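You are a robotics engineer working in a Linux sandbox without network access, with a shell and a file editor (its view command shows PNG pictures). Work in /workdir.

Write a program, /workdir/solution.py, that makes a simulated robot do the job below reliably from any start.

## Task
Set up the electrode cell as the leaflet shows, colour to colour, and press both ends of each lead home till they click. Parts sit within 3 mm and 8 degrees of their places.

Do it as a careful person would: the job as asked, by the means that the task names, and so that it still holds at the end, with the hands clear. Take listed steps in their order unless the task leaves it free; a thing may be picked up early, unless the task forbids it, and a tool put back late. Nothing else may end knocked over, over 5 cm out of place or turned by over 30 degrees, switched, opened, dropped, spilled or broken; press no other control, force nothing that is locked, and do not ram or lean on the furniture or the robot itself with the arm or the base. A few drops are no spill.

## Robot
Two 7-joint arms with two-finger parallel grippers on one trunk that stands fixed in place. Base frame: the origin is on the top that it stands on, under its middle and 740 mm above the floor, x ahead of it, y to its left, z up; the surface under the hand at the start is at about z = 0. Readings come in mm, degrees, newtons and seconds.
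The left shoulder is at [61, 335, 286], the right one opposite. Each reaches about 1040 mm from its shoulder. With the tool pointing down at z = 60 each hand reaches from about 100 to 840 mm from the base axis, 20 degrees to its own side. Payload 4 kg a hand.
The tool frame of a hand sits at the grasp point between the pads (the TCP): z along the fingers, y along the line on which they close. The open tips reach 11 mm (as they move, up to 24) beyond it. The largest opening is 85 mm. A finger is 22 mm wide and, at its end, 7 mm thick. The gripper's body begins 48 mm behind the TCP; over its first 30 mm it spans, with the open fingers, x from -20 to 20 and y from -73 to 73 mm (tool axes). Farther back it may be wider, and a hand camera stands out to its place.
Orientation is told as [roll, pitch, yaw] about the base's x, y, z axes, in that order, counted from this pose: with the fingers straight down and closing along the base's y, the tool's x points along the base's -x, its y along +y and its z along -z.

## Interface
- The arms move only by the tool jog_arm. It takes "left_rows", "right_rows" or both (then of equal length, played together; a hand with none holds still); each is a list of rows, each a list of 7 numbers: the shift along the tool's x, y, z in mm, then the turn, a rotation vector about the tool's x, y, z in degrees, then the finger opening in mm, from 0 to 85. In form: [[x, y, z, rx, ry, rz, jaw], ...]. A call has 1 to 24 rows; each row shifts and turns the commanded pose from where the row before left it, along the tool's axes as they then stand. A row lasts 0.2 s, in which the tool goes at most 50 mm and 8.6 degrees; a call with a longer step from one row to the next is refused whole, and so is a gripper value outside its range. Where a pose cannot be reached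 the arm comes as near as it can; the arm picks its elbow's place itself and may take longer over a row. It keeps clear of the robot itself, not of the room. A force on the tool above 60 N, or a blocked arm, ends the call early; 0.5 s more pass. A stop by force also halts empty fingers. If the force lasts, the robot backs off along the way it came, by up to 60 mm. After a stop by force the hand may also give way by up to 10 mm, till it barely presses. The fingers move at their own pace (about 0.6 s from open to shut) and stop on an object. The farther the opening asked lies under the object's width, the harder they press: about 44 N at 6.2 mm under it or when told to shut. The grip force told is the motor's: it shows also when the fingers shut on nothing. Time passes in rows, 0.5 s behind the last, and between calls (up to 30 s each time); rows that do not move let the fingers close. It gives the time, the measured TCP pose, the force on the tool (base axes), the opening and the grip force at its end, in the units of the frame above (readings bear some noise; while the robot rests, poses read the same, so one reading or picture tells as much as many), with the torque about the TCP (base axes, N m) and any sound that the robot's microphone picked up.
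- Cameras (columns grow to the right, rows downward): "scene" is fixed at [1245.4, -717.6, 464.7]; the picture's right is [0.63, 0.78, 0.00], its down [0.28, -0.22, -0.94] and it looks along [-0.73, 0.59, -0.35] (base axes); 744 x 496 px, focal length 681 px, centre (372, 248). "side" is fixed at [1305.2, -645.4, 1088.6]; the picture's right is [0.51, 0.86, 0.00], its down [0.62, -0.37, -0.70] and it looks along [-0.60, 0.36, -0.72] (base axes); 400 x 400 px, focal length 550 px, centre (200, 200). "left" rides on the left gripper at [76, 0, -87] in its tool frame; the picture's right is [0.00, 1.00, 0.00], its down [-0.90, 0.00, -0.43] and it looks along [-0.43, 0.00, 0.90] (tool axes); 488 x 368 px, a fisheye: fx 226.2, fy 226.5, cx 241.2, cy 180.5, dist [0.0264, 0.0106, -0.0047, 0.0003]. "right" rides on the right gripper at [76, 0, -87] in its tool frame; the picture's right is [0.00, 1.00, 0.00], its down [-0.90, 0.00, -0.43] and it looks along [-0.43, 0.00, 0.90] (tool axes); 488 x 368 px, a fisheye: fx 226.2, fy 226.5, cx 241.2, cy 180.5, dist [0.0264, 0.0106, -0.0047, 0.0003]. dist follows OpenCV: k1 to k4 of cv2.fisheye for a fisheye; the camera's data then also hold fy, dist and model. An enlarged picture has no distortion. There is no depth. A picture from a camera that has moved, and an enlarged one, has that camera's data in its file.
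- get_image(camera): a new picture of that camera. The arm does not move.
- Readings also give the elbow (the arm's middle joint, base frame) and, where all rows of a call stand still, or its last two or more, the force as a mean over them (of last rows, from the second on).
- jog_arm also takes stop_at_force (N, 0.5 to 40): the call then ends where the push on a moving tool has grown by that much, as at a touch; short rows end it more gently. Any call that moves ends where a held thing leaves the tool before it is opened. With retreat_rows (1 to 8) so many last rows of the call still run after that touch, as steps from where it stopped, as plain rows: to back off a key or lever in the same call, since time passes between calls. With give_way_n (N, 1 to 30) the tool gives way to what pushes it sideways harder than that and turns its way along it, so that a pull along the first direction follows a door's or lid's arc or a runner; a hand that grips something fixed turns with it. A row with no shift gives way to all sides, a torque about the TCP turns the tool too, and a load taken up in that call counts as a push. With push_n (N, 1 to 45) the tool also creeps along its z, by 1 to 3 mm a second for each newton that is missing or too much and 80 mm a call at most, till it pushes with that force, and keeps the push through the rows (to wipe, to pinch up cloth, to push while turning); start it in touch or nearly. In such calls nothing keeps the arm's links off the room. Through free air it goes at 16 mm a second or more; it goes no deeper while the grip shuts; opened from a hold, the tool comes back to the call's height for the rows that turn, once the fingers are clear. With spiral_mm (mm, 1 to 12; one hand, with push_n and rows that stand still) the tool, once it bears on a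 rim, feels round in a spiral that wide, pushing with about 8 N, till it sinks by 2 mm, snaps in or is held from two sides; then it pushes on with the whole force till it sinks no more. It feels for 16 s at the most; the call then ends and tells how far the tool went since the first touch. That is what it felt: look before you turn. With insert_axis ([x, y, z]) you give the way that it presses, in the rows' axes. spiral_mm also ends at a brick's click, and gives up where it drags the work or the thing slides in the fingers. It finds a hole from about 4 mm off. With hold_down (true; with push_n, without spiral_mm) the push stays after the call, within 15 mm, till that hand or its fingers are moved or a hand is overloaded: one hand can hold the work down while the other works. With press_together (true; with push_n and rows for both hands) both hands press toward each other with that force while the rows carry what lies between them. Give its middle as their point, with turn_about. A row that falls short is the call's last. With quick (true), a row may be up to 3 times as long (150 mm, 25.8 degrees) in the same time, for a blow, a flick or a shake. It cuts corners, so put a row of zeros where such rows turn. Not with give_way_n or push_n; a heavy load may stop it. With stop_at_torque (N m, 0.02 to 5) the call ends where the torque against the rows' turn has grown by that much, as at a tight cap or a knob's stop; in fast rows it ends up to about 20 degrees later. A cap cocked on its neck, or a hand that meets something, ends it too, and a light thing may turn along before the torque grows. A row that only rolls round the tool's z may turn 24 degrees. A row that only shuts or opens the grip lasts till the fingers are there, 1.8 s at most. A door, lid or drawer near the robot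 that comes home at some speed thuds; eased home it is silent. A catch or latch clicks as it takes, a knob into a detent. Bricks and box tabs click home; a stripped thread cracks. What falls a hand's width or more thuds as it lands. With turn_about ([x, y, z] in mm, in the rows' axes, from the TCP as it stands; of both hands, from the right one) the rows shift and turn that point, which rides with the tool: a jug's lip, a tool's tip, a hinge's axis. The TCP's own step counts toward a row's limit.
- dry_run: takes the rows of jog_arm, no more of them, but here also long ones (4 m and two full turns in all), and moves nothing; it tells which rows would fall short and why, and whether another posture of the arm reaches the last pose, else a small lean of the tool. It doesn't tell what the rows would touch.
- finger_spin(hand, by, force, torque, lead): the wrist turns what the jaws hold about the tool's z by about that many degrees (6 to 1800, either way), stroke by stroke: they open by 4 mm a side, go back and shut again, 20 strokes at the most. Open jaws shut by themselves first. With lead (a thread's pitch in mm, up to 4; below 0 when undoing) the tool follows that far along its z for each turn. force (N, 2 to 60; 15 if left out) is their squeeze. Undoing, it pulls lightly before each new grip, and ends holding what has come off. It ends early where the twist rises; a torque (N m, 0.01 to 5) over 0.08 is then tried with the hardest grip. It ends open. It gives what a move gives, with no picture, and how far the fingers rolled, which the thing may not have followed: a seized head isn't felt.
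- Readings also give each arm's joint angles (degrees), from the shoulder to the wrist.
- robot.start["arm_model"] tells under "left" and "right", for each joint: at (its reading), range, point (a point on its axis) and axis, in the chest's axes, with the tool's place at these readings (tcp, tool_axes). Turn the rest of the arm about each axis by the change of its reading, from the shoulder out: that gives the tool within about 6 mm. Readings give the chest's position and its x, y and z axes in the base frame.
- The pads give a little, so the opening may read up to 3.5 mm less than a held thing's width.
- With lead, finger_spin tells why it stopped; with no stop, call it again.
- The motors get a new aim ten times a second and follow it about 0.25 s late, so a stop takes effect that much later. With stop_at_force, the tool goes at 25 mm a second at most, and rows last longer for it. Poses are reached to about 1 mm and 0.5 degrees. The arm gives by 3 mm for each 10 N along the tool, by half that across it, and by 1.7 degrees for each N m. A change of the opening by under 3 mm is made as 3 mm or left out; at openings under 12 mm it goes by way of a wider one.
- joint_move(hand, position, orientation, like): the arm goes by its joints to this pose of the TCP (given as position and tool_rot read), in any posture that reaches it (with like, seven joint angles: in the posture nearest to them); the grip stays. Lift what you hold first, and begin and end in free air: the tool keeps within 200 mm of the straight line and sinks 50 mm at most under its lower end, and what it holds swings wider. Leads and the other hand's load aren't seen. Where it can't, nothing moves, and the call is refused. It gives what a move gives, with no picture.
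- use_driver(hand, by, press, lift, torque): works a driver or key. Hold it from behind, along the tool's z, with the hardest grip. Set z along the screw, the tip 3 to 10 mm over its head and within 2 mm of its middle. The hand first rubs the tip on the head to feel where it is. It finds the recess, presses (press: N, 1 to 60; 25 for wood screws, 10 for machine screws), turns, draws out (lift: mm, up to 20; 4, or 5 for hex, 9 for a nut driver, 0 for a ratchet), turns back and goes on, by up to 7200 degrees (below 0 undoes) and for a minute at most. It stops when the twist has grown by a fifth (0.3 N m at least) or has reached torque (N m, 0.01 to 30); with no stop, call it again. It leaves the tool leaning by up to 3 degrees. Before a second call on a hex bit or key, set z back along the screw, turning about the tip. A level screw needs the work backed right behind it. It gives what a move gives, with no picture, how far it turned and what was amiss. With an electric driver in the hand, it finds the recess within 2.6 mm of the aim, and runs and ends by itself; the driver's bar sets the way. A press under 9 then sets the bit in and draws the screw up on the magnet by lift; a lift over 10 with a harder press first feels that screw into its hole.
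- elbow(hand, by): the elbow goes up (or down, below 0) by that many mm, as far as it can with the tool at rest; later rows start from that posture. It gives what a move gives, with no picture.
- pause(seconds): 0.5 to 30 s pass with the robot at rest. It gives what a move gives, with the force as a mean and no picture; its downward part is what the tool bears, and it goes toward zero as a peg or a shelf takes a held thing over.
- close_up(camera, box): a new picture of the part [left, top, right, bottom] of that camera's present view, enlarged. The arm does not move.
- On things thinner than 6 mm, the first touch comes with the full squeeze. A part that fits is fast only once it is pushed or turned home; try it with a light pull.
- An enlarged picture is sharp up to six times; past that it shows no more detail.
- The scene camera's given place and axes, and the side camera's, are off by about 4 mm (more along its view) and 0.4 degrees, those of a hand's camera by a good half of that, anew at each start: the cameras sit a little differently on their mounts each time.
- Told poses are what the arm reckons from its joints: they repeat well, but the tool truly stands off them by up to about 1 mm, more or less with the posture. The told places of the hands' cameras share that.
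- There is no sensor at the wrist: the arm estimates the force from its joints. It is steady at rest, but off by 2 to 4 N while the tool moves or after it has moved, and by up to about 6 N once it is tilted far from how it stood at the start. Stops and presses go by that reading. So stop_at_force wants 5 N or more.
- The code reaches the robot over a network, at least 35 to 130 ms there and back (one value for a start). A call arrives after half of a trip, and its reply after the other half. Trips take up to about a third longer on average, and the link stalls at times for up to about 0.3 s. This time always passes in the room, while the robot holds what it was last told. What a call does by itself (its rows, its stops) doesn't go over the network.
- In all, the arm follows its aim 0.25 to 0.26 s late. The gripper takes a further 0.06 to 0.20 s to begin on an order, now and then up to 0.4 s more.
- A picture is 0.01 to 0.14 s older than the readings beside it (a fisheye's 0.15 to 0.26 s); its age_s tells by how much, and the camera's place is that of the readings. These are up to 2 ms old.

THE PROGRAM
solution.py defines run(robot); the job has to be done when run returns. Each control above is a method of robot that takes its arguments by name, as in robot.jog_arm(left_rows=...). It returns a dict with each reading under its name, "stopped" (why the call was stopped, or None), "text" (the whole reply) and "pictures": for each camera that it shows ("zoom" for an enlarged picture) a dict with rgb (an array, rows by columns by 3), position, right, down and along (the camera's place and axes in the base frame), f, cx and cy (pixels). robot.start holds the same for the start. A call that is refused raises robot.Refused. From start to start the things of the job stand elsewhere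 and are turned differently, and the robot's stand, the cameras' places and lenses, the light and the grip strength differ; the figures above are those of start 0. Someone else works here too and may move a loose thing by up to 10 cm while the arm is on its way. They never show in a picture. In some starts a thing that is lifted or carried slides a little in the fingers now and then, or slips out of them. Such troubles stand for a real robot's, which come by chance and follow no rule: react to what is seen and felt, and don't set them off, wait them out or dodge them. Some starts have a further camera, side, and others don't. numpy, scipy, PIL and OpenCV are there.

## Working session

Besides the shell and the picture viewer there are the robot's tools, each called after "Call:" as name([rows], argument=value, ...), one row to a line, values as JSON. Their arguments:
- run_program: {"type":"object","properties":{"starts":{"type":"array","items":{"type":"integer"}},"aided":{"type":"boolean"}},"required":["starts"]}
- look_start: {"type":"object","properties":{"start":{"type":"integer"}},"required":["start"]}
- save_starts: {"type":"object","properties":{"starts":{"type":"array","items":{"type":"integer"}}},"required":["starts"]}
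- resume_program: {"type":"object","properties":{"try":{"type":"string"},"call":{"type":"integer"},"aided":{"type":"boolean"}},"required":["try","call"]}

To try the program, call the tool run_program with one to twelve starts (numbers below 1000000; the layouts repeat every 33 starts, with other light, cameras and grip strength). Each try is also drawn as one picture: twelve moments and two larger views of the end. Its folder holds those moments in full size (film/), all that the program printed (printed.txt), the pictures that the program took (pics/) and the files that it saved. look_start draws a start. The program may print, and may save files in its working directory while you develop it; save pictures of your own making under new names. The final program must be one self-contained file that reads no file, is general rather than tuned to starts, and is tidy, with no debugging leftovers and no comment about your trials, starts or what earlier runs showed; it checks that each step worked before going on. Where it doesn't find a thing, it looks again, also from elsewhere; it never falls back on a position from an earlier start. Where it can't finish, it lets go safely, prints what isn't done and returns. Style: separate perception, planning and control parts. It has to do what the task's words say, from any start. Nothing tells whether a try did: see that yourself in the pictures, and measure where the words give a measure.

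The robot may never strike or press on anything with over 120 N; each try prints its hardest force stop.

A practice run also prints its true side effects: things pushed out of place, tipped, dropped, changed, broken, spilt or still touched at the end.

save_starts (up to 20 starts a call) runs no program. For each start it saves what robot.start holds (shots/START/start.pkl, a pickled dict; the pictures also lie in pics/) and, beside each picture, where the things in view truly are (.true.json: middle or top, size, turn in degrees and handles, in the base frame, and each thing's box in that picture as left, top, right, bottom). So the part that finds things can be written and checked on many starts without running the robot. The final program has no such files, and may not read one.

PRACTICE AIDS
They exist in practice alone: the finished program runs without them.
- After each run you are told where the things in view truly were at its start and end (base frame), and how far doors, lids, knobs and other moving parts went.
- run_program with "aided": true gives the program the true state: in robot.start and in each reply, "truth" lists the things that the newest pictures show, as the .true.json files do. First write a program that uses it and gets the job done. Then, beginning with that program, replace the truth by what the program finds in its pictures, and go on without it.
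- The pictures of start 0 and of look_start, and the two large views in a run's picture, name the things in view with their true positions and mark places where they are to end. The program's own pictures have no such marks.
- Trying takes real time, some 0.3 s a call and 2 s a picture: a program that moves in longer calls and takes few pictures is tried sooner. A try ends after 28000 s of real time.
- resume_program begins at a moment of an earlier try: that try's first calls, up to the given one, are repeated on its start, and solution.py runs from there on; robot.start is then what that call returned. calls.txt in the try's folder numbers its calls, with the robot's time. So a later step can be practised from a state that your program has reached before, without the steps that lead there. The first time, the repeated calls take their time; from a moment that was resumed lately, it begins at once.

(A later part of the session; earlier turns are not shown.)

```bash
cd /workdir; ls; wc -l src/*.py dev/dbg.py; cat dev/dbg.py; cat dev/res.py; cat dev/x3.py; cat dev/mk.sh
```

```text
dev
pics
runs
shots
solution.py
src
start0
   186 src/a_geometry.py
   251 src/b_view.py
   275 src/c_things.py
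   223 src/d_motion.py
   371 src/e_plan.py
   192 src/f_hand.py
   246 src/g_observer.py
   264 src/h_worker.py
   139 src/i_job.py
   146 dev/dbg.py
  2293 total


# ---- dev harness ----
import pickle, builtins, time, os, functools, traceback
np.set_printoptions(precision=1,suppress=True,linewidth=200)
def log(*a):
    with open('log.txt','a') as f: builtins.print(*a,file=f)
TAG=['']; COUNT=[0]; TRUTH={}; CLOCK=[0]
_call=Link.call
def call(self,control,**kw):
    try: r=_call(self,control,**kw)
    except Trouble as e:
        log('  REFUSED',e); raise
    COUNT[0]+=1; CLOCK[0]=r.get('clock',CLOCK[0])
    for t in r.get('truth',[]) or []: TRUTH[t['name']]=dict(t,n=COUNT[0])
    extra=[x[:150] for x in r['text'].split('\n') if x and not x.startswith(('left_','right_','chest','clock','right joints','left joints'))] if control not in('get_image','close_up') else []
    h=kw.get('hand') or ('left' if 'left_rows' in kw else 'right')
    if control in('jog_arm','joint_move'):
        opts={k:(np.round(v,2).tolist() if k=='insert_axis' else v) for k,v in kw.items() if k not in('left_rows','right_rows','hand','position','orientation','like')}
        log(f"  #{COUNT[0]} t{r['clock']} {control[:5]} {h[0]}{len(kw.get(h+'_rows',[]))}",r[h+'_position'],np.round(r[h+'_tool_rot']).astype(int).tolist(),'F',r[h+'_force'],'o',r[h+'_opening'],opts or '',extra or '')
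    return r
Link.call=call
_view=Hand.view
def view(self,picture):
    v=_view(self,picture)
    n=f"v{COUNT[0]:04d}_{TAG[0].replace(' ','-')}"
    os.makedirs('v',exist_ok=True)
    pic={k:x for k,x in picture.items() if k!='rgb'}; pic['png']=cv2.imencode('.png',picture['rgb'][...,::-1],[cv2.IMWRITE_PNG_COMPRESSION,1])[1]
    pickle.dump(dict(pic=pic,hand=self.name,tool=self.pose,opening=self.opening,correction=self.correction,cast=self.cast,truth=dict(TRUTH),clock=CLOCK[0],
        far=WORKER[0].observer.scene_camera.correction if WORKER else None,poses=dict(SCENE[0].poses) if SCENE else {},seated=set(SCENE[0].seated) if SCENE else set(),held=getattr(WORKER[0],'held',None) if WORKER else None),open('v/'+n+'.pkl','wb'))
    return v
Hand.view=view
SCENE=[]; WORKER=[]
_ji=Job.__init__
def ji(self,robot):
    os.makedirs('v',exist_ok=True); s={k:robot.start[k] for k in('arm_model','chest position','chest axes')}
    s['pictures']={k:{**p,'rgb':p['rgb'].shape} for k,p in robot.start['pictures'].items()}; pickle.dump(s,open('v/start.pk','wb'))
    _ji(self,robot); SCENE.append(self.scene); WORKER.append(self.worker)
    pickle.dump(s,open('v/start.pk','wb'))
    for t in robot.start.get('truth',[]): TRUTH[t['name']]=dict(t,n=0)
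Job.__init__=ji
def scene_pic(link,target,radius,tag,cam='scene'):
    p=link.robot.start['pictures'][cam]; v=(target-p['position'])@frame(p['along'],p['right']); c=np.array([p['cx'],p['cy']])+p['f']*v[:2]/v[2]; h=p['f']*radius/v[2]
    r=link.call('close_up',camera=cam,box=[int(x) for x in (*(c-h),*(c+h))])['pictures']['zoom']
    pic={k:x for k,x in r.items() if k!='rgb'}; pic['png']=cv2.imencode('.png',r['rgb'][...,::-1])[1]; W=WORKER[0]
    pickle.dump(dict(pic=pic,hand=cam,tool=W.hand.pose,opening=W.hand.opening,correction=np.eye(4),cast=np.ones(3),truth=dict(TRUTH),clock=CLOCK[0],poses=dict(SCENE[0].poses),seated=set(SCENE[0].seated),held=W.held),open(f'v/v{COUNT[0]:04d}_{tag}.pkl','wb'))
TN={'holder':'electrode holder','glass':'glass cell','magnet':'stirring magnet','lid':'cell lid','yellow electrode':'yellow gas tube'}
def tr(name):
    t=TRUTH.get(TN.get(name,name))
    return f"true#{t['n']} {np.array(t['centre']).astype(int).tolist()} y{t['yaw']:.0f} t{t['tilt']}" if t else ''
def fmt(x):
    if isinstance(x,np.ndarray) and x.shape!=(4,4): return str(x) if x.shape==(3,) else ''
    if isinstance(x,Hoist): return f'Hoist({x.cost:.1f}'+(')' if x.tool is None else f' at {origin(x.tool)} hang {x.hang:.0f} to {origin(x.touchdown)})')
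    if isinstance(x,Plan): return f"Plan({x.cost:.1f})" if x.grasp is None else f"Plan({x.cost:.1f} tilt {np.degrees(np.arctan2(x.grasp[2,0],-x.grasp[2,2])):.0f} G{origin(x.grasp)} to {fmt(x.goal)})"
    if isinstance(x,np.ndarray) and x.shape==(4,4): return f"{origin(x)}z{np.round(axis(x,2),2).tolist()}y{np.degrees(np.arctan2(x[1,0],x[0,0])):.1f}"
    if isinstance(x,(float,np.floating)): return f"{x:.2f}"
    if isinstance(x,list): return f'[{len(x)}]'
    if isinstance(x,tuple): return ' '.join(map(fmt,x))
    return str(x)[:60]
DEPTH=[0]
def trace(owner,fn,tag=True,pose_=True,pre=False):
    f=getattr(owner,fn) if owner else globals()[fn]
    def g(*a,**k):
        name=next((x for x in a if isinstance(x,str)),''); old=TAG[0]; P=SCENE[0].poses if SCENE else {}; was=P.get(name)
        if tag: TAG[0]=f"{fn}-{name}"
        if pre: log('>'+' '*DEPTH[0]+f"#{COUNT[0]} {fn} {name} ...")
        DEPTH[0]+=1; t=time.process_time()
        try: r=f(*a,**k)
        except Trouble as e:
            log('>'+' '*(DEPTH[0]-1)+f"#{COUNT[0]} {fn} {name} TROUBLE {e}",tr(name)); raise
        finally: DEPTH[0]-=1; TAG[0]=old
        now=P.get(name); t=time.process_time()-t
        log('>'+' '*DEPTH[0]+f"#{COUNT[0]} {fn} {name}",'' if r is None else '= '+fmt(r),*([fmt(now),f"d{origin(now)-origin(was)}" if was is not None and now is not was else '',tr(name)] if pose_ and now is not None else []),f'cpu{t:.0f}' if t>3 else '')
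        return r
    setattr(owner,fn,g) if owner else globals().__setitem__(fn,g)
for fn in('inspect','inspect_end','misaim','align_scene_camera','refine','in_hand','survey','calibrate','check','find_sockets'):
    if hasattr(Observer,fn): trace(Observer,fn)
for fn in('take','insert','let_go','put_down','nudge_magnet','press_home','fetch','hoist'):
    if hasattr(Worker,fn): trace(Worker,fn,pose_=fn=='let_go')
for fn in('attempt',):
    if hasattr(Job,fn): trace(Job,fn,pose_=False)
trace(Helper,'park',False,False); trace(Hand,'hold_down',False,False)
for fn in('plan_install','plan_fetch','plan_hoist','plan_nudge','find_leaflet'):
    if fn in globals(): trace(None,fn,False,False)
_sk=Observer.sketch
def sk(self,names,*a,**k):
    _sk(self,names,*a,**k)
    for n in names: log('> sketch',n,fmt(self.scene.poses.get(n)),tr(n))
Observer.sketch=sk
_fit=fit
def fit(*a,**k):
    r=_fit(*a,**k)
    if traceback.extract_stack(limit=2)[0].name not in('best_fit','<genexpr>','<listcomp>','calibrate'): log(f'>      share {r[1]:.2f}')
    return r
_lu=Hand.line_up
def lu(self,goal,way,d):
    a=_lu(self,goal,way,d); e=origin(self.pose-goal); GOAL[0]=goal; return a
Hand.line_up=lu
GOAL=[None]; CURVE=[]
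_pr=Hand.press
def pr(self,goal,way,idle,*a):
    g=self.go; cur=[]
    def note(): F=self.force-idle; cur.append(f"{origin(goal-self.pose)@way:.1f}:{-F@way:.0f}"+(f"/{norm(F-way*(F@way)):.0f}" if norm(F-way*(F@way))>4 else '')+('!' if 'heard' in self.link.reply['text'] else ''))
    def go(*a,**k): r=g(*a,**k); note(); return r
    note(); self.go=go; e=origin(self.pose-goal)
    try: r=_pr(self,goal,way,idle,*a)
    finally: del self.go
    log('>     press',e-way*(e@way),' '.join(cur[-9:])); return r
Hand.press=pr
_sp=SceneCamera.picture
def sp(self,target,radius):
    c=self.link.close_up; got=[]; self.link.close_up=lambda *a:(got.append(c(*a)),got[0])[1]
    try: v=_sp(self,target,radius)
    finally: del self.link.close_up
    r=got[0]; pic={k:x for k,x in r.items() if k!='rgb'}; pic['png']=cv2.imencode('.png',r['rgb'][...,::-1],[cv2.IMWRITE_PNG_COMPRESSION,1])[1]; W=WORKER[0]; t=W.hand.pose
    pickle.dump(dict(pic=pic,hand='scene',tool=t,opening=W.hand.opening,correction=invert(t)@self.correction@t,cast=self.cast,truth=dict(TRUTH),clock=CLOCK[0],poses=dict(SCENE[0].poses),seated=set(SCENE[0].seated),held=W.held),open(f"v/v{COUNT[0]:04d}_far{TAG[0].replace(' ','-')}.pkl",'wb'))
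    return v
SceneCamera.picture=sp
_fe=Scene.find_ends
def fe(self,*a):
    r=_fe(self,*a); log('>      ends',r,self.doubtful or '',[len(x) for x in self.cables.values()]); return r
Scene.find_ends=fe
_ph=plan_install
def plan_install(arm,scene,name,_f=_ph):
    if sort_of(name) in TAILS: pickle.dump((scene.__dict__,name),open(f'v/plan{COUNT[0]}.pk','wb'))
    return _f(arm,scene,name)
_sk2=Hand.seek
def sk2(self,way):
    a=self.pose; _sk2(self,way); log(f'>     seek from {origin(GOAL[0]-a)@way:.1f} to {origin(GOAL[0]-self.pose)@way:.1f}',origin(self.pose-a))
Hand.seek=sk2
_cal=calibrate
def calibrate(series,h):
    c=_cal(series,h); log('> calib',origin(c@CAMERA)-origin(CAMERA),np.round(rotvec(c[:3,:3]),2).tolist(),*[np.array([carry(t@c@invert(t),s) for t,s in S]).round(1).tolist() for S in series]); return c
_tv=Hand.travel
def tv(self,world,stations,posture,cruise=0.0):
    r=_tv(self,world,stations,posture,cruise)
    if not r:
        log('>     no route',self.name,origin(self.aim),origin(stations[0]))
        pickle.dump(dict(solids=world.solids,sp=self.spheres(),start=self.aim,q=self.joints,st=stations,po=posture,cruise=cruise,hand=self.name),open(f'v/route{COUNT[0]}.pk','wb'))
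    return r
Hand.travel=tv
_run=run
def run(robot):
    try: _run(robot)
    except Exception as e: log('> EXC',traceback.format_exc()[-900:]); builtins.print('EXC',repr(e))
    log('> end cpu',round(time.process_time()),'clock',CLOCK[0])
# res.py RUN_START DUMPNUMBER script.py : solution.py that goes on from the state of that dump; script defines go(job)
import sys,glob,pickle,base64,numpy as np,subprocess
r,n,script=sys.argv[1:4]; run=glob.glob('/workdir/runs/*'+r.replace('_','_start'))[0]; st=int(r.split('_')[1])
d=pickle.load(open(glob.glob(f'{run}/v/v{int(n):04d}_*.pkl')[0],'rb')); d.pop('pic')
try: s=pickle.load(open(f'{run}/v/start.pk','rb'))
except FileNotFoundError:
    s=pickle.load(open(f'/workdir/shots/{st}/start.pkl','rb'))
s={k:s[k] for k in('arm_model','chest position','chest axes','pictures')}
for p in s['pictures'].values(): p['rgb']=p['rgb'].shape if hasattr(p['rgb'],'shape') else p['rgb']
blob=base64.b64encode(pickle.dumps((d,s,int(n)),4)).decode()
body=''.join(open(f).read() for f in sorted(glob.glob('/workdir/src/*.py'))+['/workdir/dev/dbg.py',script])
open('/workdir/solution.py','w').write(body+f'''
import base64
class Fake:
    def __init__(s,robot,start): s.robot,s.start=robot,start
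    def __getattr__(s,k): return getattr(s.robot,k)
def _run(robot):
    d,s,n=pickle.loads(base64.b64decode("{blob}"))
    for p in s['pictures'].values(): p['rgb']=np.zeros(p['rgb'],np.uint8)
    job=Job(Fake(robot,{{**robot.start,**robot.pause(seconds=0.5),**s}})); COUNT[0]=n+2
    job.hand.correction,job.hand.cast=d['correction'],d['cast']; S=job.scene
    S.poses.update(d['poses']); S.seated=set(d['seated'])
    for name in S.seated: S.unrack(name)
    for k,v in d.get('scene',{{}}).items(): setattr(S,k,v)
    if d.get('far') is not None: job.observer.scene_camera.correction=d['far']
    S.other_arm=job.helper.hand.solids()
    go(job)
''')

def go(job):
    S=job.scene; o=job.observer
    for n in list(S.poses):
        if n in CONNECTORS+PLUGS and gap(S.poses[n],S.seat(n))[0]<8: S.seated.add(n)
    o.align_scene_camera()
    left=[n for n in CONNECTORS if n not in S.seated]
    if left: o.sketch([n for n in PLUGS+CONNECTORS if n not in S.seated],o.survey())
    job.install(left, lambda name: -job.distance(name, name))
    left=[n for n in PLUGS if n not in S.seated]
    o.sketch(left,o.survey()); job.install(left, job.plug_urgency)
    for name in ["yellow electrode", *CONNECTORS, *PLUGS]: o.check(name)
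    job.withdraw()
#!/bin/bash
cd /workdir; cat "$@" > solution.py
```

```bash
cd /workdir; cat src/a_geometry.py src/b_view.py
```

```text
"""Set up the electrode cell as its leaflet shows.

The glass goes into the ring, the magnet into the glass, the lid on top with its fork round the
rod, the gas tube and the electrodes into the holes of their colours, the connectors onto the
electrodes and the plugs into their sockets.

The file has five parts: geometry, perception, planning, control and the job itself.
Lengths are in mm, angles in degrees (joint angles in radians), poses are 4 x 4 matrices.
"""
import re
from contextlib import contextmanager, nullcontext, suppress
from typing import NamedTuple

import cv2
import numpy as np
from scipy import ndimage
from scipy.sparse.csgraph import dijkstra
from scipy.spatial.transform import Rotation

# ======================================================================================
# Geometry
# ======================================================================================

X, Y, Z = np.eye(3)
DOWN = np.diag([-1.0, 1.0, -1.0])       # the tool's axes at roll = pitch = yaw = 0


class Trouble(Exception):
    """A step didn't work out; it may be tried again."""


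def norm(v):
    return np.linalg.norm(v, axis=-1)


def dot(a, b):
    return (a * b).sum(-1, keepdims=True)


def unit(v):
    v = np.asarray(v, float)
    return v / np.maximum(norm(v), 1e-9)[..., None]


def angle(a, b):
    return np.degrees(np.arccos(np.clip(dot(unit(a), unit(b))[..., 0], -1, 1)))


def heading(degrees, elevation=0.0):
    a, e = np.broadcast_arrays(np.radians(degrees), np.radians(elevation))
    return np.stack([np.cos(a) * np.cos(e), np.sin(a) * np.cos(e), np.sin(e)], -1)


def grid(*values):
    """All combinations of the values, as one flat array for each."""
    return [g.ravel() for g in np.meshgrid(*[np.asarray(v, float) for v in values], indexing="ij")]


def turn(axis, degrees):
    """Rotation matrices about a unit axis."""
    k = np.cross(np.eye(3), np.asarray(axis, float)[..., None, :])
    a = np.radians(degrees)[..., None, None]
    return np.eye(3) + np.sin(a) * k + (1 - np.cos(a)) * (k @ k)


def rotvec(R):
    return Rotation.from_matrix(R.reshape(-1, 3, 3)).as_rotvec(degrees=True).reshape(R.shape[:-1])


def frame(z, x):
    """The rotation with this z axis and an x axis as near as can be to the given one."""
    z = unit(z)
    x = unit(x - z * dot(np.asarray(x, float), z))
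    return np.stack(np.broadcast_arrays(x, np.cross(z, x), z), -1)


def pose(p=(0, 0, 0), R=np.eye(3)):
    p = np.asarray(p, float)
    T = np.zeros(np.broadcast_shapes(p.shape[:-1], R.shape[:-2]) + (4, 4))
    T[..., :3, :3], T[..., :3, 3], T[..., 3, 3] = R, p, 1
    return T


def spin(axis, degrees):
    return pose(R=turn(axis, degrees))


def origin(T):
    return T[..., :3, 3]


def axis(T, i):
    return T[..., :3, i]


def shifted(T, by):
    return pose(origin(T) + by, T[..., :3, :3])


def invert(T):
    R = T[..., :3, :3].swapaxes(-1, -2)
    return pose(-(R @ T[..., :3, 3:])[..., 0], R)


def carry(T, points):
    """Points, given in the frames T, in the frame that T is given in."""
    points = np.asarray(points, float)
    if points.ndim == 1:
        return T[..., :3, :3] @ points + origin(T)
    return points @ T[..., :3, :3].swapaxes(-1, -2) + origin(T)[..., None, :]


def gap(A, B):
    """Distance and angle between two poses."""
    D = invert(A) @ B
    return norm(origin(D)), norm(rotvec(D[..., :3, :3]))


def straight(A, B, step=45.0, twist=7.5):
    """Poses on the straight way from A (left out) to B."""
    distance, degrees = gap(A, B)
    count = int(max(1, np.ceil(distance / step), np.ceil(degrees / twist)))
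    s = np.arange(1, count + 1) / count
    v = rotvec(A[:3, :3].T @ B[:3, :3])
    return pose(origin(A) + s[:, None] * (origin(B) - origin(A)), A[:3, :3] @ turn(unit(v), s * degrees))


def box(xs, ys, zs):
    low, high = np.array([xs, ys, zs], float).T
    return pose((low + high) / 2), (high - low) / 2, False


def post(a, b, radius):
    a, b = np.array(a, float), np.array(b, float)
    return pose((a + b) / 2, frame(b - a, [0.3, 0.5, 0.1])), np.array([radius, radius, norm(b - a) / 2]), True


def placed(T, solids):
    return [(T @ P, half, is_round) for P, half, is_round in solids]


class Obstacles:
    """The table top and a list of solids: (pose, half sizes, whether it is a cylinder about z)."""

    def __init__(self, solids, floor=0.0):
        self.solids, self.floor = solids, floor

    def distance(self, points, within=130.0):
        flat = points.reshape(-1, 3)
        distance = flat[:, 2] - self.floor
        x, y, z = np.ascontiguousarray(flat.T)
        for T, half, is_round in self.solids:
            (cx, cy, cz), (ex, ey, ez) = origin(T), abs(T[:3, :3]) @ half + within
            near = np.flatnonzero((abs(x - cx) < ex) & (abs(y - cy) < ey) & (abs(z - cz) < ez))
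            local = abs((flat[near] - origin(T)) @ T[:3, :3])
            if is_round:
                a = b = np.hypot(local[:, 0], local[:, 1]) - half[0]
            else:
                a, b = local[:, 0] - half[0], local[:, 1] - half[1]
            c = local[:, 2] - half[2]
            outside = np.maximum(a, 0) ** 2 + np.maximum(c, 0) ** 2 + (0 if is_round else np.maximum(b, 0) ** 2)
            inside = np.minimum(np.maximum(np.maximum(a, b), c), 0)
            distance[near] = np.minimum(distance[near], np.sqrt(outside) + inside)
        return distance.reshape(points.shape[:-1])

    def clearance(self, centres, radii):
        return (self.distance(centres, np.max(radii) + 40) - radii).min(-1)

    def room(self, tools, spheres):
        """How far the hand keeps from everything at these poses."""
        return self.clearance(carry(tools, spheres[0]), spheres[1])

    def in_sight(self, eyes, target, spare=18.0):
        """Whether nothing stands between the eyes and a target, its near surroundings aside."""
        reach = norm(eyes - target)[..., None, None]
        steps = spare + np.linspace(0, 1, 24)[:, None] ** 1.5 * (reach - spare)
        return self.clearance(target + unit(eyes - target)[..., None, :] * steps, 7.0) > 0


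def tip_reach(opening):
    """How far the fingertips lie beyond the TCP: they swing on links as they close."""
    return np.sqrt(57.5 ** 2 - (opening / 2 - 5.7) ** 2) - 33.0


# The hand camera in the tool frame; its axes are the picture's right, its down and the view.
CAMERA = pose([76, 0, -87], frame([-0.431, 0, 0.902], Y))


# ======================================================================================
# Perception
# ======================================================================================

HUES = {"red": 2, "green": 133, "blue": -139, "yellow": 50}
# What the inside of an outline is like against its outside: a view's layer, and a gain.
LOOKS = {"light": (0, 4.0), "dark": (0, -4.0), "pale": (0, 12.0), "dim": (0, -12.0),
         **{colour: (i + 1, 3.0) for i, colour in enumerate(HUES)}}


def optics(picture):
    """Focal lengths, centre and fisheye distortion of the camera that took a picture."""
    return (np.array([picture["f"], picture.get("fy", picture["f"])]), np.array([picture["cx"], picture["cy"]]),
            picture["dist"] if picture.get("model") == "fisheye" else None)


def camera_pose(picture):
    return pose(picture["position"], frame(picture["along"], picture["right"]))


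def project(v, focal, centre, dist):
    """Pixel places of points in a camera's frame."""
    if dist is None:
        return centre + focal * v[..., :2] / np.maximum(v[..., 2:], 1e-3)
    r = np.maximum(np.hypot(v[..., :1], v[..., 1:2]), 1e-9)
    t = np.arctan2(r, v[..., 2:])
    return centre + focal * v[..., :2] / r * t * np.polyval([*dist[::-1], 1], t * t)


def colour_cast(rgb):
    """The colour of grey, which most of the room is."""
    pixels = rgb[::3, ::3].reshape(-1, 3).astype(np.float32)
    pixels = pixels[(pixels.min(1) > 30) & (pixels.max(1) < 245)]
    return np.median(pixels / pixels.mean(1, keepdims=True), 0)


class View:
    """A picture with its camera, split into layers: brightness, and how much of each colour."""

    def __init__(self, picture, correction, cast):
        self.camera = correction @ camera_pose(picture)
        self.eye = origin(self.camera)
        self.focal, self.centre, self.dist = optics(picture)
        self.size = np.array(picture["rgb"].shape[1::-1])
        r, g, b = cv2.split(cv2.GaussianBlur(picture["rgb"].astype(np.float32) / np.float32(cast), (0, 0), 0.7))
        bright = np.maximum(np.maximum(r, g), b) + 10
        u, v = (r - (g + b) / 2) / bright, (g - b) * 0.866 / bright
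        layers = [(r + g + b) / 3]
        for hue in HUES.values():
            c, s, _ = np.float32(heading(hue))
            layers.append(np.clip((u * c + v * s - 1.3 * abs(v * c - u * s) - 0.08) / 0.3, 0, 1))
        self.layers = np.array(layers)

    def project(self, points):
        return project((points - self.eye) @ self.camera[:3, :3], self.focal, self.centre, self.dist) - 0.5

    def shows(self, points, margin=2):
        pixels = self.project(points)
        return ((pixels > margin) & (pixels < self.size - 1 - margin)).all(-1)

    def sample(self, layer, points):
        pixels = self.project(points)
        places = np.broadcast_arrays(layer, pixels[..., 1], pixels[..., 0])
        return ndimage.map_coordinates(self.layers, places, order=1, mode="nearest")


# ---- Models: lists of convex parts, each given by its corners and its looks ----

def disc(centre, radius, normal=Z):
    R = frame(normal, [0.3, 0.5, 0.1])
    return centre + radius * heading(np.arange(0, 360, 10 if radius > 10 else 20)) @ R.T


def rod(a, b, radius, end_radius=None):
    a, b = np.array(a, float), np.array(b, float)
    return np.r_[disc(a, radius, b - a), disc(b, end_radius or radius, b - a)]


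def block(xs, ys, zs):
    return np.stack(grid(xs, ys, zs), -1)


def outline(model, eye, count):
    """About so many points on a model's outlines: places, outward directions and looks."""
    R = frame(model[0][0].mean(0) - eye, [0.3, 0.5, 0.1])
    loops = []
    for corners, _ in model:
        v = (corners - eye) @ R
        flat = v[:, :2] / v[:, 2:]
        order = cv2.convexHull(np.float32(flat * 1000), returnPoints=False).ravel()
        order = np.r_[order, order[0]]
        loops.append((corners[order], flat[order], np.r_[0, np.cumsum(norm(np.diff(flat[order], axis=0)))]))
    step = sum(length[-1] for _, _, length in loops) / count
    places, tangents, parts = [], [], []
    for i, (corners, _, length) in enumerate(loops):
        s = np.arange(step / 2, length[-1], step)
        k = np.searchsorted(length, s) - 1
        side = corners[k + 1] - corners[k]
        places.append(corners[k] + side * ((s - length[k]) / (length[k + 1] - length[k]))[:, None])
        tangents.append(side)
        parts.append(np.full(len(s), i))
    places, tangents, parts = map(np.concatenate, (places, tangents, parts))
    looks = np.array([LOOKS[name] for _, name in model])[parts]
    v = (places - eye) @ R
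    keep = np.ones(len(places), bool)
    for i, (_, flat, _) in enumerate(loops):              # parts that look alike merge
        alike = np.flatnonzero((looks == LOOKS[model[i][1]]).all(1) & (parts != i))
        side, off = unit(np.diff(flat, axis=0)), (v[alike, :2] / v[alike, 2:])[:, None] - flat[:-1]
        keep[alike] &= (side[:, 0] * off[..., 1] - side[:, 1] * off[..., 0] < -0.002).any(1)
    return places[keep], unit(np.cross(tangents, places - eye))[keep], looks[keep]


def find_edges(view, places, outward, looks, reach):
    """How far outward of each place its edge lies in the picture, and how clear it is (0 to 1)."""
    pixel = norm(places - view.eye) / view.focal[0]
    step = np.maximum(reach / 6, 0.9 * pixel)
    s = np.arange(-8, 9) * step[:, None]
    values = view.sample(looks[:, :1], places[:, None] + s[..., None] * outward[:, None])
    inner, outer = values[:, :-2], values[:, 2:]
    drop = (inner - outer) * looks[:, 1:]
    contrast = np.tanh(drop / np.where(looks[:, :1] == 0, (inner + outer) / 2 + 15, 1))[:, 1:-1]
    before, at, after = drop[:, :-2], drop[:, 1:-1], drop[:, 2:]
    contrast = np.where((at >= before) & (at > after), np.maximum(contrast, 0), 0)
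    best = (np.arange(len(places)), (contrast * np.exp(-(np.arange(-6, 7) / 6) ** 2)).argmax(1))
    fine = (after - before)[best] / np.maximum(2 * (2 * at - before - after)[best], 1e-6)
    return s[:, 2:-2][best] + np.clip(fine, -0.5, 0.5) * step, contrast[best], pixel


def fit(model, views, guess, spread, reaches, axes=np.eye(3), count=160):
    """Move a model from a guess onto its edges in the views. Gives the pose and the share of the
    outline that the views bear out.

    The spread tells how far off the guess may be, along and about the axes. The edges are sought
    within each of the reaches in turn.
    """
    spread = np.array(spread) * np.r_[1, 1, 1, np.radians([1, 1, 1])]
    T, moved, share = guess, np.zeros(6), 0.0
    for reach in reaches:
        rows = []
        for view in views:
            places, outward, looks = outline(model, carry(invert(T), view.eye), count)
            places, outward = carry(T, places), outward @ T[:3, :3].T
            seen = view.shows(places)
            places, outward = places[seen], outward[seen]
            rows.append(np.column_stack([outward @ axes, np.cross(places - origin(T), outward) @ axes,
                                         *find_edges(view, places, outward, looks[seen], reach)]))
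        rows = np.concatenate(rows)
        J, (off, clear, pixel) = rows[:, :6] * spread, rows[:, 6:].T
        width, change = np.maximum(reach / 3, pixel), np.zeros(6)
        for _ in range(4):
            weight = clear / (1 + ((off - J @ change) / width) ** 2) ** 2 / (3 * width) ** 2
            change = np.linalg.solve(J.T * weight @ J + np.eye(6), J.T * weight @ off - moved)
        moved += change
        shift, twist = (change * spread).reshape(2, 3) @ axes.T
        T = pose(origin(T) + shift, turn(unit(twist), np.degrees(norm(twist))) @ T[:3, :3])
        share = (clear * np.exp(-((off - J @ change) / (1.5 * width)) ** 2)).sum() / max(len(rows), 0.6 * count)
    return T, share


def best_fit(model, views, guesses, spread, reach, axes=np.eye(3)):
    """The best fit from several guesses, whose outlines may be up to the reach off."""
    pixel = min(norm(origin(guesses[0]) - view.eye) / view.focal[0] for view in views)
    reaches = np.geomspace(reach, max(2 * pixel, 1.2), 8)
    if len(guesses) > 3:
        shares = [fit(model, views, T, spread, reaches[:3], axes, 80)[1] for T in guesses]
        guesses = [guesses[i] for i in np.argsort(shares)[::-1][:max(3, len(guesses) // 6)]]
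    return max((fit(model, views, T, spread, reaches, axes) for T in guesses), key=lambda found: found[1])


def calibrate(series, height):
    """From where a hand's camera is told to be to where it is, in the tool frame.

    Each series holds tool poses that differ only in their roll, and where one mark of known height
    was seen from each. Through a camera that is put right, the mark stays in its place.
    """
    count = 6 + 3 * len(series)
    rows = [np.c_[np.diag([0.4] * 3 + [230.0] * 3), np.zeros((6, count - 5))]]
    for i, sightings in enumerate(series):
        mark = np.eye(count)[6 + 3 * i:9 + 3 * i]
        rows.append(1.4 * np.r_[mark[2], height])
        for tool, seen in sightings:
            R, ray = tool[:3, :3], seen - origin(tool @ CAMERA)
            change = np.c_[R, np.cross(R.T, ray).T, np.zeros((3, count - 6))]
            rows.append((7 * np.eye(3) - 6 * np.outer(unit(ray), unit(ray))) @ np.c_[change - mark, -seen])
    rows = np.vstack(rows)
    shift, twist = np.linalg.lstsq(rows[:, :-1], rows[:, -1], rcond=None)[0][:6].reshape(2, 3)
    return pose(origin(CAMERA) + shift, turn(unit(twist), np.degrees(norm(twist)))) @ pose(-origin(CAMERA))


def spots(view, look, height, radius, inner, area):
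    """Places at this height that look like a disc or a ring, as (strength, place)."""
    cell = max(1.5, (radius - inner) / 6)
    xs, ys = (np.arange(low, high, cell) for low, high in area)
    places = np.stack(np.broadcast_arrays(xs[:, None], ys, height), -1)
    layer, gain = LOOKS[look]
    x, y = np.moveaxis(np.float32(view.project(places)), -1, 0)
    values = cv2.remap(view.layers[layer], x, y, cv2.INTER_LINEAR, borderMode=cv2.BORDER_REPLICATE)
    count = int((1.4 * radius + 6) / cell)
    r = np.hypot(*np.ogrid[-count:count + 1, -count:count + 1]) * cell
    inside = (r < radius) & (r >= inner)
    if layer > 0:
        kernel = np.exp(-(r / radius) ** 2)
        kernel /= kernel.sum()
    else:
        around = ~inside & (r < count * cell) & (r > inner / 1.4)
        kernel = inside / inside.sum() - around / around.sum()
        values = np.log(values + 15) * np.float32(np.sign(gain))
        if inner:
            values = np.tanh(abs(gain) * ndimage.white_tophat(values, int(2.5 * (radius - inner) / cell)))
    strength = cv2.filter2D(values, -1, np.float32(kernel))
    strength *= (x > 0) & (y > 0) & (x < view.size[0]) & (y < view.size[1])
    peaks = (strength == ndimage.maximum_filter(strength, 2 * int((radius + 8) / cell) + 1)) & (strength > 0.1)
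    return list(zip(strength[peaks], places[peaks]))


def coloured_places(colour, views, screens):
    """Places along the middle of whatever has this colour, cables included: rows of x, y, z and radius.

    Every view has to show the colour at such a place, unless its screens hide the place from it.
    """
    depths = [cv2.distanceTransform(np.uint8(view.layers[LOOKS[colour][0]] > 0.4), cv2.DIST_L2, 5) for view in views]
    places, radii = [], []
    for view, depth in zip(views, depths):
        row, column = np.argwhere((depth > 1) & (depth > ndimage.maximum_filter(depth, 3) - 0.6))[::2].T
        rays = np.c_[(np.c_[column, row] + 0.5 - view.centre) / view.focal, np.ones(len(row))] @ view.camera[:3, :3].T
        lines = view.eye + rays[:, None] * ((np.arange(1, 165, 1.5) - view.eye[2]) / rays[:, 2:])[..., None]
        sizes = np.array([ndimage.map_coordinates(its_depth.T, np.moveaxis(other.project(lines), -1, 0), order=1)
                          * norm(lines - other.eye) / other.focal[0] for other, its_depth in zip(views, depths)])
        best = np.sqrt(np.minimum(sizes, depth[row, column, None] / 1.5)).sum(0).argmax(1)
        places.append(lines[np.arange(len(best)), best])
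        radii.append(sizes[:, np.arange(len(best)), best])
    places, radii = np.concatenate(places), np.concatenate(radii, 1)
    shown = radii > 0.3
    hidden = np.array([~view.shows(places) | (screen.distance(np.linspace(places, view.eye, 30)[1:], 5).min(0) < 1)
                       for view, screen in zip(views, screens)])
    rows = np.c_[places, np.where(shown, radii, np.inf).min(0)][(shown | hidden).all(0) & (shown.sum(0) > 1)]
    rows = rows[np.argsort(-rows[:, 3])]
    rows = rows[np.unique(rows[:, :3] // 3, axis=0, return_index=True)[1]]
    return rows[(norm(rows[:, None, :3] - rows[:, :3]) < 8).sum(1) > 2]


def trace_cable(places, start):
    """For places on a cable: its direction there, and about how far along it they lie from a start."""
    places = np.r_[[start], places]
    offsets = places[:, None] - places
    distances = norm(offsets)
    near = offsets * (distances < 9)[..., None]
    directions = np.linalg.eigh(near.swapaxes(1, 2) @ near)[1][..., -1]
    return directions[1:], dijkstra(distances * np.clip(distances / 9, 1, 3), indices=0)[1:]
```

```bash
cd /workdir; cat src/c_things.py
```

```text
# ---- The things of the job. Each has a frame whose z points up as it stands, or back as it goes in ----

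LEADS = ("blue", "green", "red")
CONNECTORS, PLUGS = ([f"{colour} {end}" for colour in LEADS] for end in ("connector", "plug"))
HOLES = {"yellow": (-13.4, 13.4), "blue": (13.4, 13.4), "red": (13.4, -13.4), "green": (-13.4, -13.4)}
SOCKETS = {"green": 28.0, "red": 70.0, "blue": 112.0}
RACK = {"red": -60.0, "yellow": -20.0, "green": 20.0, "blue": 60.0}
RING = np.array([-75.0, 0, 35])         # the middle of the ring's floor on the potentiostat
TAILS = {"connector": [17.0, 0, 6], "plug": [0.0, 0, 23]}           # where the cable leaves each end of a lead
TABLE = ((-60.0, 1100.0), (-420.0, 420.0))

# Where each part belongs, in the order of the leaflet: on which thing, and how in that thing's frame.
SEATS = {
    "glass": ("potentiostat", pose(RING)),
    "magnet": ("glass", pose([0, 0, 4])),
    "lid": ("potentiostat", pose(RING + 52 * Z)),
    **{f"{colour} electrode": ("lid", pose([x, y, 36])) for colour, (x, y) in HOLES.items()},
    **{f"{colour} connector": (f"{colour} electrode", pose([0, 0, 24.5])) for colour in LEADS},
    **{f"{colour} plug": ("potentiostat", pose([SOCKETS[colour], -74.3, 48], turn(X, 90))) for colour in LEADS},
}


class Rest(NamedTuple):
    """One way in which a thing may rest, and the round mark by which it is spotted then."""
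    attitude: np.ndarray                # its pose, with the mark straight above the origin
    height: float                       # of the mark
    look: str
    radius: float
    inner: float = 0.0                  # of a mark that is a ring
    turns: int = 1                      # how many headings to try
    reach: float = 6.0
    spread: tuple = (4, 4, 1, 0.3, 0.3, 15)


class Kind(NamedTuple):
    model: list
    solids: list                        # its body first
    rests: list
    size: float                         # radius of a ball that holds it
    enough: float = 0.42                # the share of its outline that shows it beyond doubt


def lying(colour, radius):
    return Rest(pose(radius * Z, turn(Y, 90)), radius, colour, 8, turns=8, spread=(5, 5, 2, 8, 8, 25))


def electrode(colour):
    radius, look, top = (2.6, "light", 26) if colour == "yellow" else (1.7, "yellow", 24)
    return Kind([(rod(-14 * Z, 14 * Z, 5.9), colour), (rod(14 * Z, top * Z, radius), look)],
                [post(-14 * Z, 14 * Z, 6), post(-58 * Z, -14 * Z, 3), post(14 * Z, top * Z, radius)],
                [Rest(pose(68 * Z), 72, colour, 7, spread=(4, 4, 1.5, 1, 1, 0.01)), lying(colour, 6)], 30)


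def holder(colours):
    """The holder with these electrodes in it."""
    heads = [(rod([RACK[c], 0, 54], [RACK[c], 0, 82], 5.9), c) for c in colours]
    return Kind([(block([-82, 82], [-20.5, 20.5], [54]), "light"), *heads],
                [box([-83, 83], [-22, 22], [0, 55]), box([-89, 89], [-36, 36], [0, 10])],
                [Rest(pose(-RACK[c] * X), 72, c, 7, 0, 30, 10, (5, 5, 1, 0.1, 0.1, 8)) for c in colours[:2]], 100, 0.3)


def connector(colour):
    return Kind([(rod(-10.5 * Z, 10.5 * Z, 7.5), colour)],
                [post(-10.5 * Z, 10.5 * Z, 7.5), post([7, 0, 6], [17, 0, 6], 2.7)],
                [lying(colour, 7.5), Rest(pose(10.5 * Z), 12, colour, 8, spread=(4, 4, 2, 5, 5, 0.01))], 20)


def plug(colour):
    return Kind([(rod(-14 * Z, 14 * Z, 6), colour), (rod(14 * Z, 23 * Z, 3.6, 2.3), colour),
                 (rod(-27.5 * Z, -14 * Z, 1.7), "light")],
                [post(-14 * Z, 14 * Z, 6), post(-28 * Z, -14 * Z, 1.8), post(14 * Z, 24 * Z, 3)], [lying(colour, 6)], 30)


KINDS = {
    "potentiostat": Kind(
        [(rod(RING, RING + 11 * Z, 34.3), "dark"), (disc(RING + 11 * Z, 28.5), "pale"),
         (block([-139.4, 30], [-59.7, 59.7], [35]), "light"), (block([0, 139.4], [-59.7, 59.7], [83.5]), "light")],
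        [box([-140, 140], [-60, 60], [0, 35]), box([0, 140], [-60.5, 60], [0, 84]), post(RING, RING + 11 * Z, 34.5),
         post([-75, 45, 35], [-75, 45, 111], 4)],
        [Rest(pose([75, 0, 0]), 46, "dark", 34.3, 28.5, 24, 20, (6, 6, 0.3, 0.05, 0.05, 10))], 160),
    "leaflet": Kind(
        [(np.array([[x, y, z] for x in (-210, 210) for y, z in ((-96, 2), (56, 263))], float), "light")],
        [(pose([0, -20, 132], turn(X, -30.2)), np.array([214, 8, 156]), False), box([-214, 214], [-50, 100], [0, 70]),
         box([-214, 214], [10, 100], [0, 180])],
        [], 260),
    "holder": holder(list(HOLES)),
    "glass": Kind(
        [(disc(60 * Z, 28), "pale"), (disc(60 * Z, 25), "dim")], [post(0 * Z, 60 * Z, 28)],
        [Rest(pose(), 60, "pale", 28.3, 24.7, reach=4, spread=(4, 4, 1, 0.3, 0.3, 0.01))], 45),
    "magnet": Kind(
        [(rod(0 * Z, 11 * Z, 9.5), "light")], [post(0 * Z, 11 * Z, 9.5)],
        [Rest(pose(), 8, "light", 10, spread=(4, 4, 1, 0.3, 0.3, 0.01))], 15, 0.55),
    "lid": Kind(
        [(rod(8 * Z, 22 * Z, 30), "light"), *((block([4.7 * s, 9.4 * s], [28, 52.7], [14, 22]), "light") for s in (-1, 1)),
         *((disc([x, y, 22], 9), colour) for colour, (x, y) in HOLES.items())],
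        [post(0 * Z, 22 * Z, 30), box([-10, 10], [25, 53], [13, 22])],
        [Rest(pose(), 20, "light", 30, turns=12, reach=8)], 55),
    **{f"{colour} electrode": electrode(colour) for colour in HOLES},
    **{f"{colour} connector": connector(colour) for colour in LEADS},
    **{f"{colour} plug": plug(colour) for colour in LEADS},
}
RINGS = {colour: (disc([x, -60.5, 48], 11.2, Y), colour) for colour, x in SOCKETS.items()}
FRONT = [*RINGS.values(), KINDS["potentiostat"].model[-1]]
GLASS_FLOOR = [(disc(4 * Z, 25), "dim")]
MAGNET_IN_GLASS = [(rod(0 * Z, 11 * Z, 9.5), "pale")]


def find_tail(body, colour, views):
    """Turn a connector's body so that its tail is where the views show one. Also tells how much
    better that is than a tail at the other end."""
    flip, roll = grid([0, 180], np.arange(0, 360, 6))
    poses = body @ spin(X, flip) @ spin(Z, roll)
    along, around = grid(np.arange(8.0, 15), np.arange(0, 360, 45))
    tail = carry(poses, 6 * Z + along[:, None] * X + heading(around)[:, [2, 0, 1]] * (3.3 - along[:, None] / 10))
    score = 0
    for view in views:
        free = np.ones(view.size[::-1], np.uint8)
        cv2.fillConvexPoly(free, cv2.convexHull(np.int32(view.project(carry(body, rod(-11 * Z, 11 * Z, 8))))), 0)
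        x, y = np.moveaxis(np.clip(view.project(tail), 0, view.size - 1).astype(int), -1, 0)
        score = score + (free[y, x] * (2 * view.sample(LOOKS[colour][0], tail) - 1)).mean(1) / len(views)
    best = score.argmax()
    return poses[best], score[best] - max(score[flip != flip[best]].max(), 0)


def find_leaflet(views, open_side):
    """The leaflet is too large for one view: try it everywhere along the wall, against all of them."""
    x, y, yaw = grid(np.arange(150, 960, 24), np.arange(60, 380, 20), np.arange(-42, 43, 7))
    guesses = pose(np.c_[x, -open_side * y, 0 * x], turn(Z, yaw + 90 + 90 * open_side))
    model = KINDS["leaflet"].model
    places, outward, _ = outline(model, np.array([0, -500, 420]), 32)
    score = 0
    for view in views:
        inside, outside = (carry(guesses, places + side * outward) for side in (-18, 18))
        step = np.log((view.sample(0, inside) + 15) / (view.sample(0, outside) + 15))
        score = score + (np.tanh(2 * step) * view.shows(inside) * view.shows(outside)).sum(1)
    return best_fit(model, views, guesses[np.argsort(score)[-3:]], (15, 15, 1, 0.1, 0.1, 5), 25)


def sort_of(name):
    return name.split()[-1]


def colour_of(name):
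    return name.split()[0]


def ends_of(colour):
    return [f"{colour} plug", f"{colour} connector"]


def middle(name, T):
    return carry(T, KINDS[name].model[0][0].mean(0))


def around(place, reach):
    return [(place[i] - reach, place[i] + reach) for i in (0, 1)]


class Scene:
    """Where the things are believed to be."""

    def __init__(self, open_side):
        self.open_side, self.kinds, self.poses = open_side, dict(KINDS), {}
        self.seated, self.racked = set(), list(HOLES)
        self.hints = {}                 # where to look first for things whose pose isn't known
        self.doubtful = set()           # ends of leads that are too covered to tell how they lie
        self.cables = {}                # by colour, places on the leads round the end that was inspected last
        self.other_arm = []
        self.misses = []                # tool poses from which taking a part went wrong
        self.fixed = [post([60, y, 0], [60, y, 335], 52) for y in (-330, 330)]          # the robot's own columns
        self.fixed += [post(0 * Z, 150 * Z, 75), post(0 * Z, 1000 * Z, 30), box([-430, -230], [-999, 999], [0, 1500]),
                       box([-999, 2000], sorted([-420 * open_side, -620 * open_side]), [0, 1500])]      # and the walls

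    def solids(self, names):
        return [solid for name in names if name in self.poses for solid in placed(self.poses[name], KINDS[name].solids)]

    def obstacles(self, without=(), floor=0.0):
        unknown = [] if "leaflet" in self.poses else [box([150, 1150], [-600, 600], [0, 270])]
        things = self.solids(name for name in self.poses
                             if name not in without and (name in self.seated or sort_of(name) not in TAILS))
        return Obstacles(self.fixed + self.other_arm + unknown + things, floor)

    def cruise(self):
        """The height above which no cable hangs."""
        return 175.0 if any(sort_of(name) == "connector" for name in self.seated) else 0.0

    def ground(self, name):
        """The height of what a thing stands on."""
        line = self.poses[name][:3, 3] * [1, 1, 0] + np.arange(0.5, self.poses[name][2, 3] + 2)[:, None] * Z
        return float((Obstacles(self.solids(["potentiostat", "holder"])).distance(line) < 0).sum())

    def note(self, name, T):
        """Put a thing down as being at this pose; what it carries goes along."""
        for part in self.seated:
            if SEATS[part][0] == name:
                self.note(part, T @ invert(self.poses[name]) @ self.poses[part])
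        self.poses[name] = T
        if name == "holder":
            self.poses.update({f"{colour} electrode": T @ pose([RACK[colour], 0, 68]) for colour in self.racked})

    def lose(self, name, place):
        if name not in ("potentiostat", "holder"):        # those stay in the way till they are found
            self.poses.pop(name, None)
        self.hints[name] = place * [1, 1, 0]

    def unrack(self, name):
        self.racked = [colour for colour in self.racked if f"{colour} electrode" != name]
        self.kinds["holder"] = holder(self.racked)

    def seat(self, name):
        host, seat = SEATS[name]
        return self.poses[host] @ seat

    def strands(self, name):
        """Places on the leads that may get in the way as this part is taken."""
        if sort_of(name) not in TAILS:
            return np.zeros((0, 4))
        own = self.cables[colour_of(name)]
        own = own[Obstacles(self.solids([name]), -np.inf).distance(own[:, :3]) > 7]
        return np.concatenate([own] + [self.cables[colour] for colour in LEADS if colour != colour_of(name)])

    def cord(self, name):
        """Places on an end's own cable, its direction there, and their distances along it."""
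        own = self.cables[colour_of(name)]
        places = own[own[:, 3] < 3, :3]
        return places, *trace_cable(places, carry(self.poses[name], TAILS[sort_of(name)]))

    def find_ends(self, colour, views):
        """Note the loose ends of a lead that are among the places on it; gives their names."""
        loose, found = [name for name in ends_of(colour) if name not in self.seated], {}
        seats = Obstacles([solid for name in (*ends_of(colour), f"{colour} electrode")
                           for solid in placed(self.seat(name), KINDS[name].solids)], -np.inf)
        thick = self.cables[colour]
        thick = thick[(thick[:, 3] > 3.6) & (seats.distance(thick[:, :3]) > 6)]
        attitudes = frame(np.r_[heading(*grid(np.arange(0, 360, 45), [0, -40, 40])), [Z, -Z]], [0.3, 0.5, 0.1])
        for _ in range(3):
            if len(thick):
                near = norm(thick[:, :3] - thick[thick[:, 3].argmax(), :3]) < 25
                guesses, thick = pose(thick[near, :3].mean(0), attitudes), thick[~near]
                fits = {name: best_fit(KINDS[name].model, views, guesses, (4, 4, 4, 20, 20, 20), 6) for name in loose}
                name = max(loose, key=lambda name: fits[name][1])
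                if fits[name][1] > found.get(name, 0.3):
                    self.poses[name], found[name] = fits[name]
        for name, share in found.items():
            margin = np.inf
            if sort_of(name) == "connector":
                self.poses[name], margin = find_tail(self.poses[name], colour, views)
            (self.doubtful.add if margin < 0.08 or share < KINDS[name].enough else self.doubtful.discard)(name)
        return list(found)

    def search(self, name, views, area=TABLE, most=4):
        """Where in the views a thing may be, as (pose, share of its outline seen), best first."""
        kind, found = self.kinds[name], []
        others = [other for other in self.poses if other != name]
        screens = Obstacles(self.fixed + self.solids(other for other in others if other in self.seated
                                                     or other == "leaflet" or "electrode" in other and name != "holder"))
        supports = Obstacles(self.solids(other for other in others if other in ("potentiostat", "holder")))
        for rest in kind.rests:
            marks = [(*spot, view) for view in views for spot in spots(view, rest.look, rest.height, rest.radius, rest.inner, area)]
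            tried = 0
            for _, place, view in sorted(marks, key=lambda mark: -mark[0]):
                ray = np.linspace(place, view.eye, 200)
                if tried == most or screens.distance(ray[6:], 5).min() < 2:
                    continue
                inside = np.flatnonzero(supports.distance(ray - rest.height * Z + Z, 5) < 0) if rest.height < 30 else []
                if len(inside) and supports.distance(ray, 5).min() < 0:         # it lies on top of something
                    place = ray[inside[-1]]
                guesses = pose(place - rest.height * Z, turn(Z, np.arange(rest.turns) * 360 / rest.turns)) @ rest.attitude
                found.append(best_fit(kind.model, [view], guesses, rest.spread, rest.reach))
                tried += 1
        found.sort(key=lambda one: -one[1])
        return [(T, share) for i, (T, share) in enumerate(found)
                if all(norm(origin(T) - origin(better)) > 12 for better, _ in found[:i])]
```

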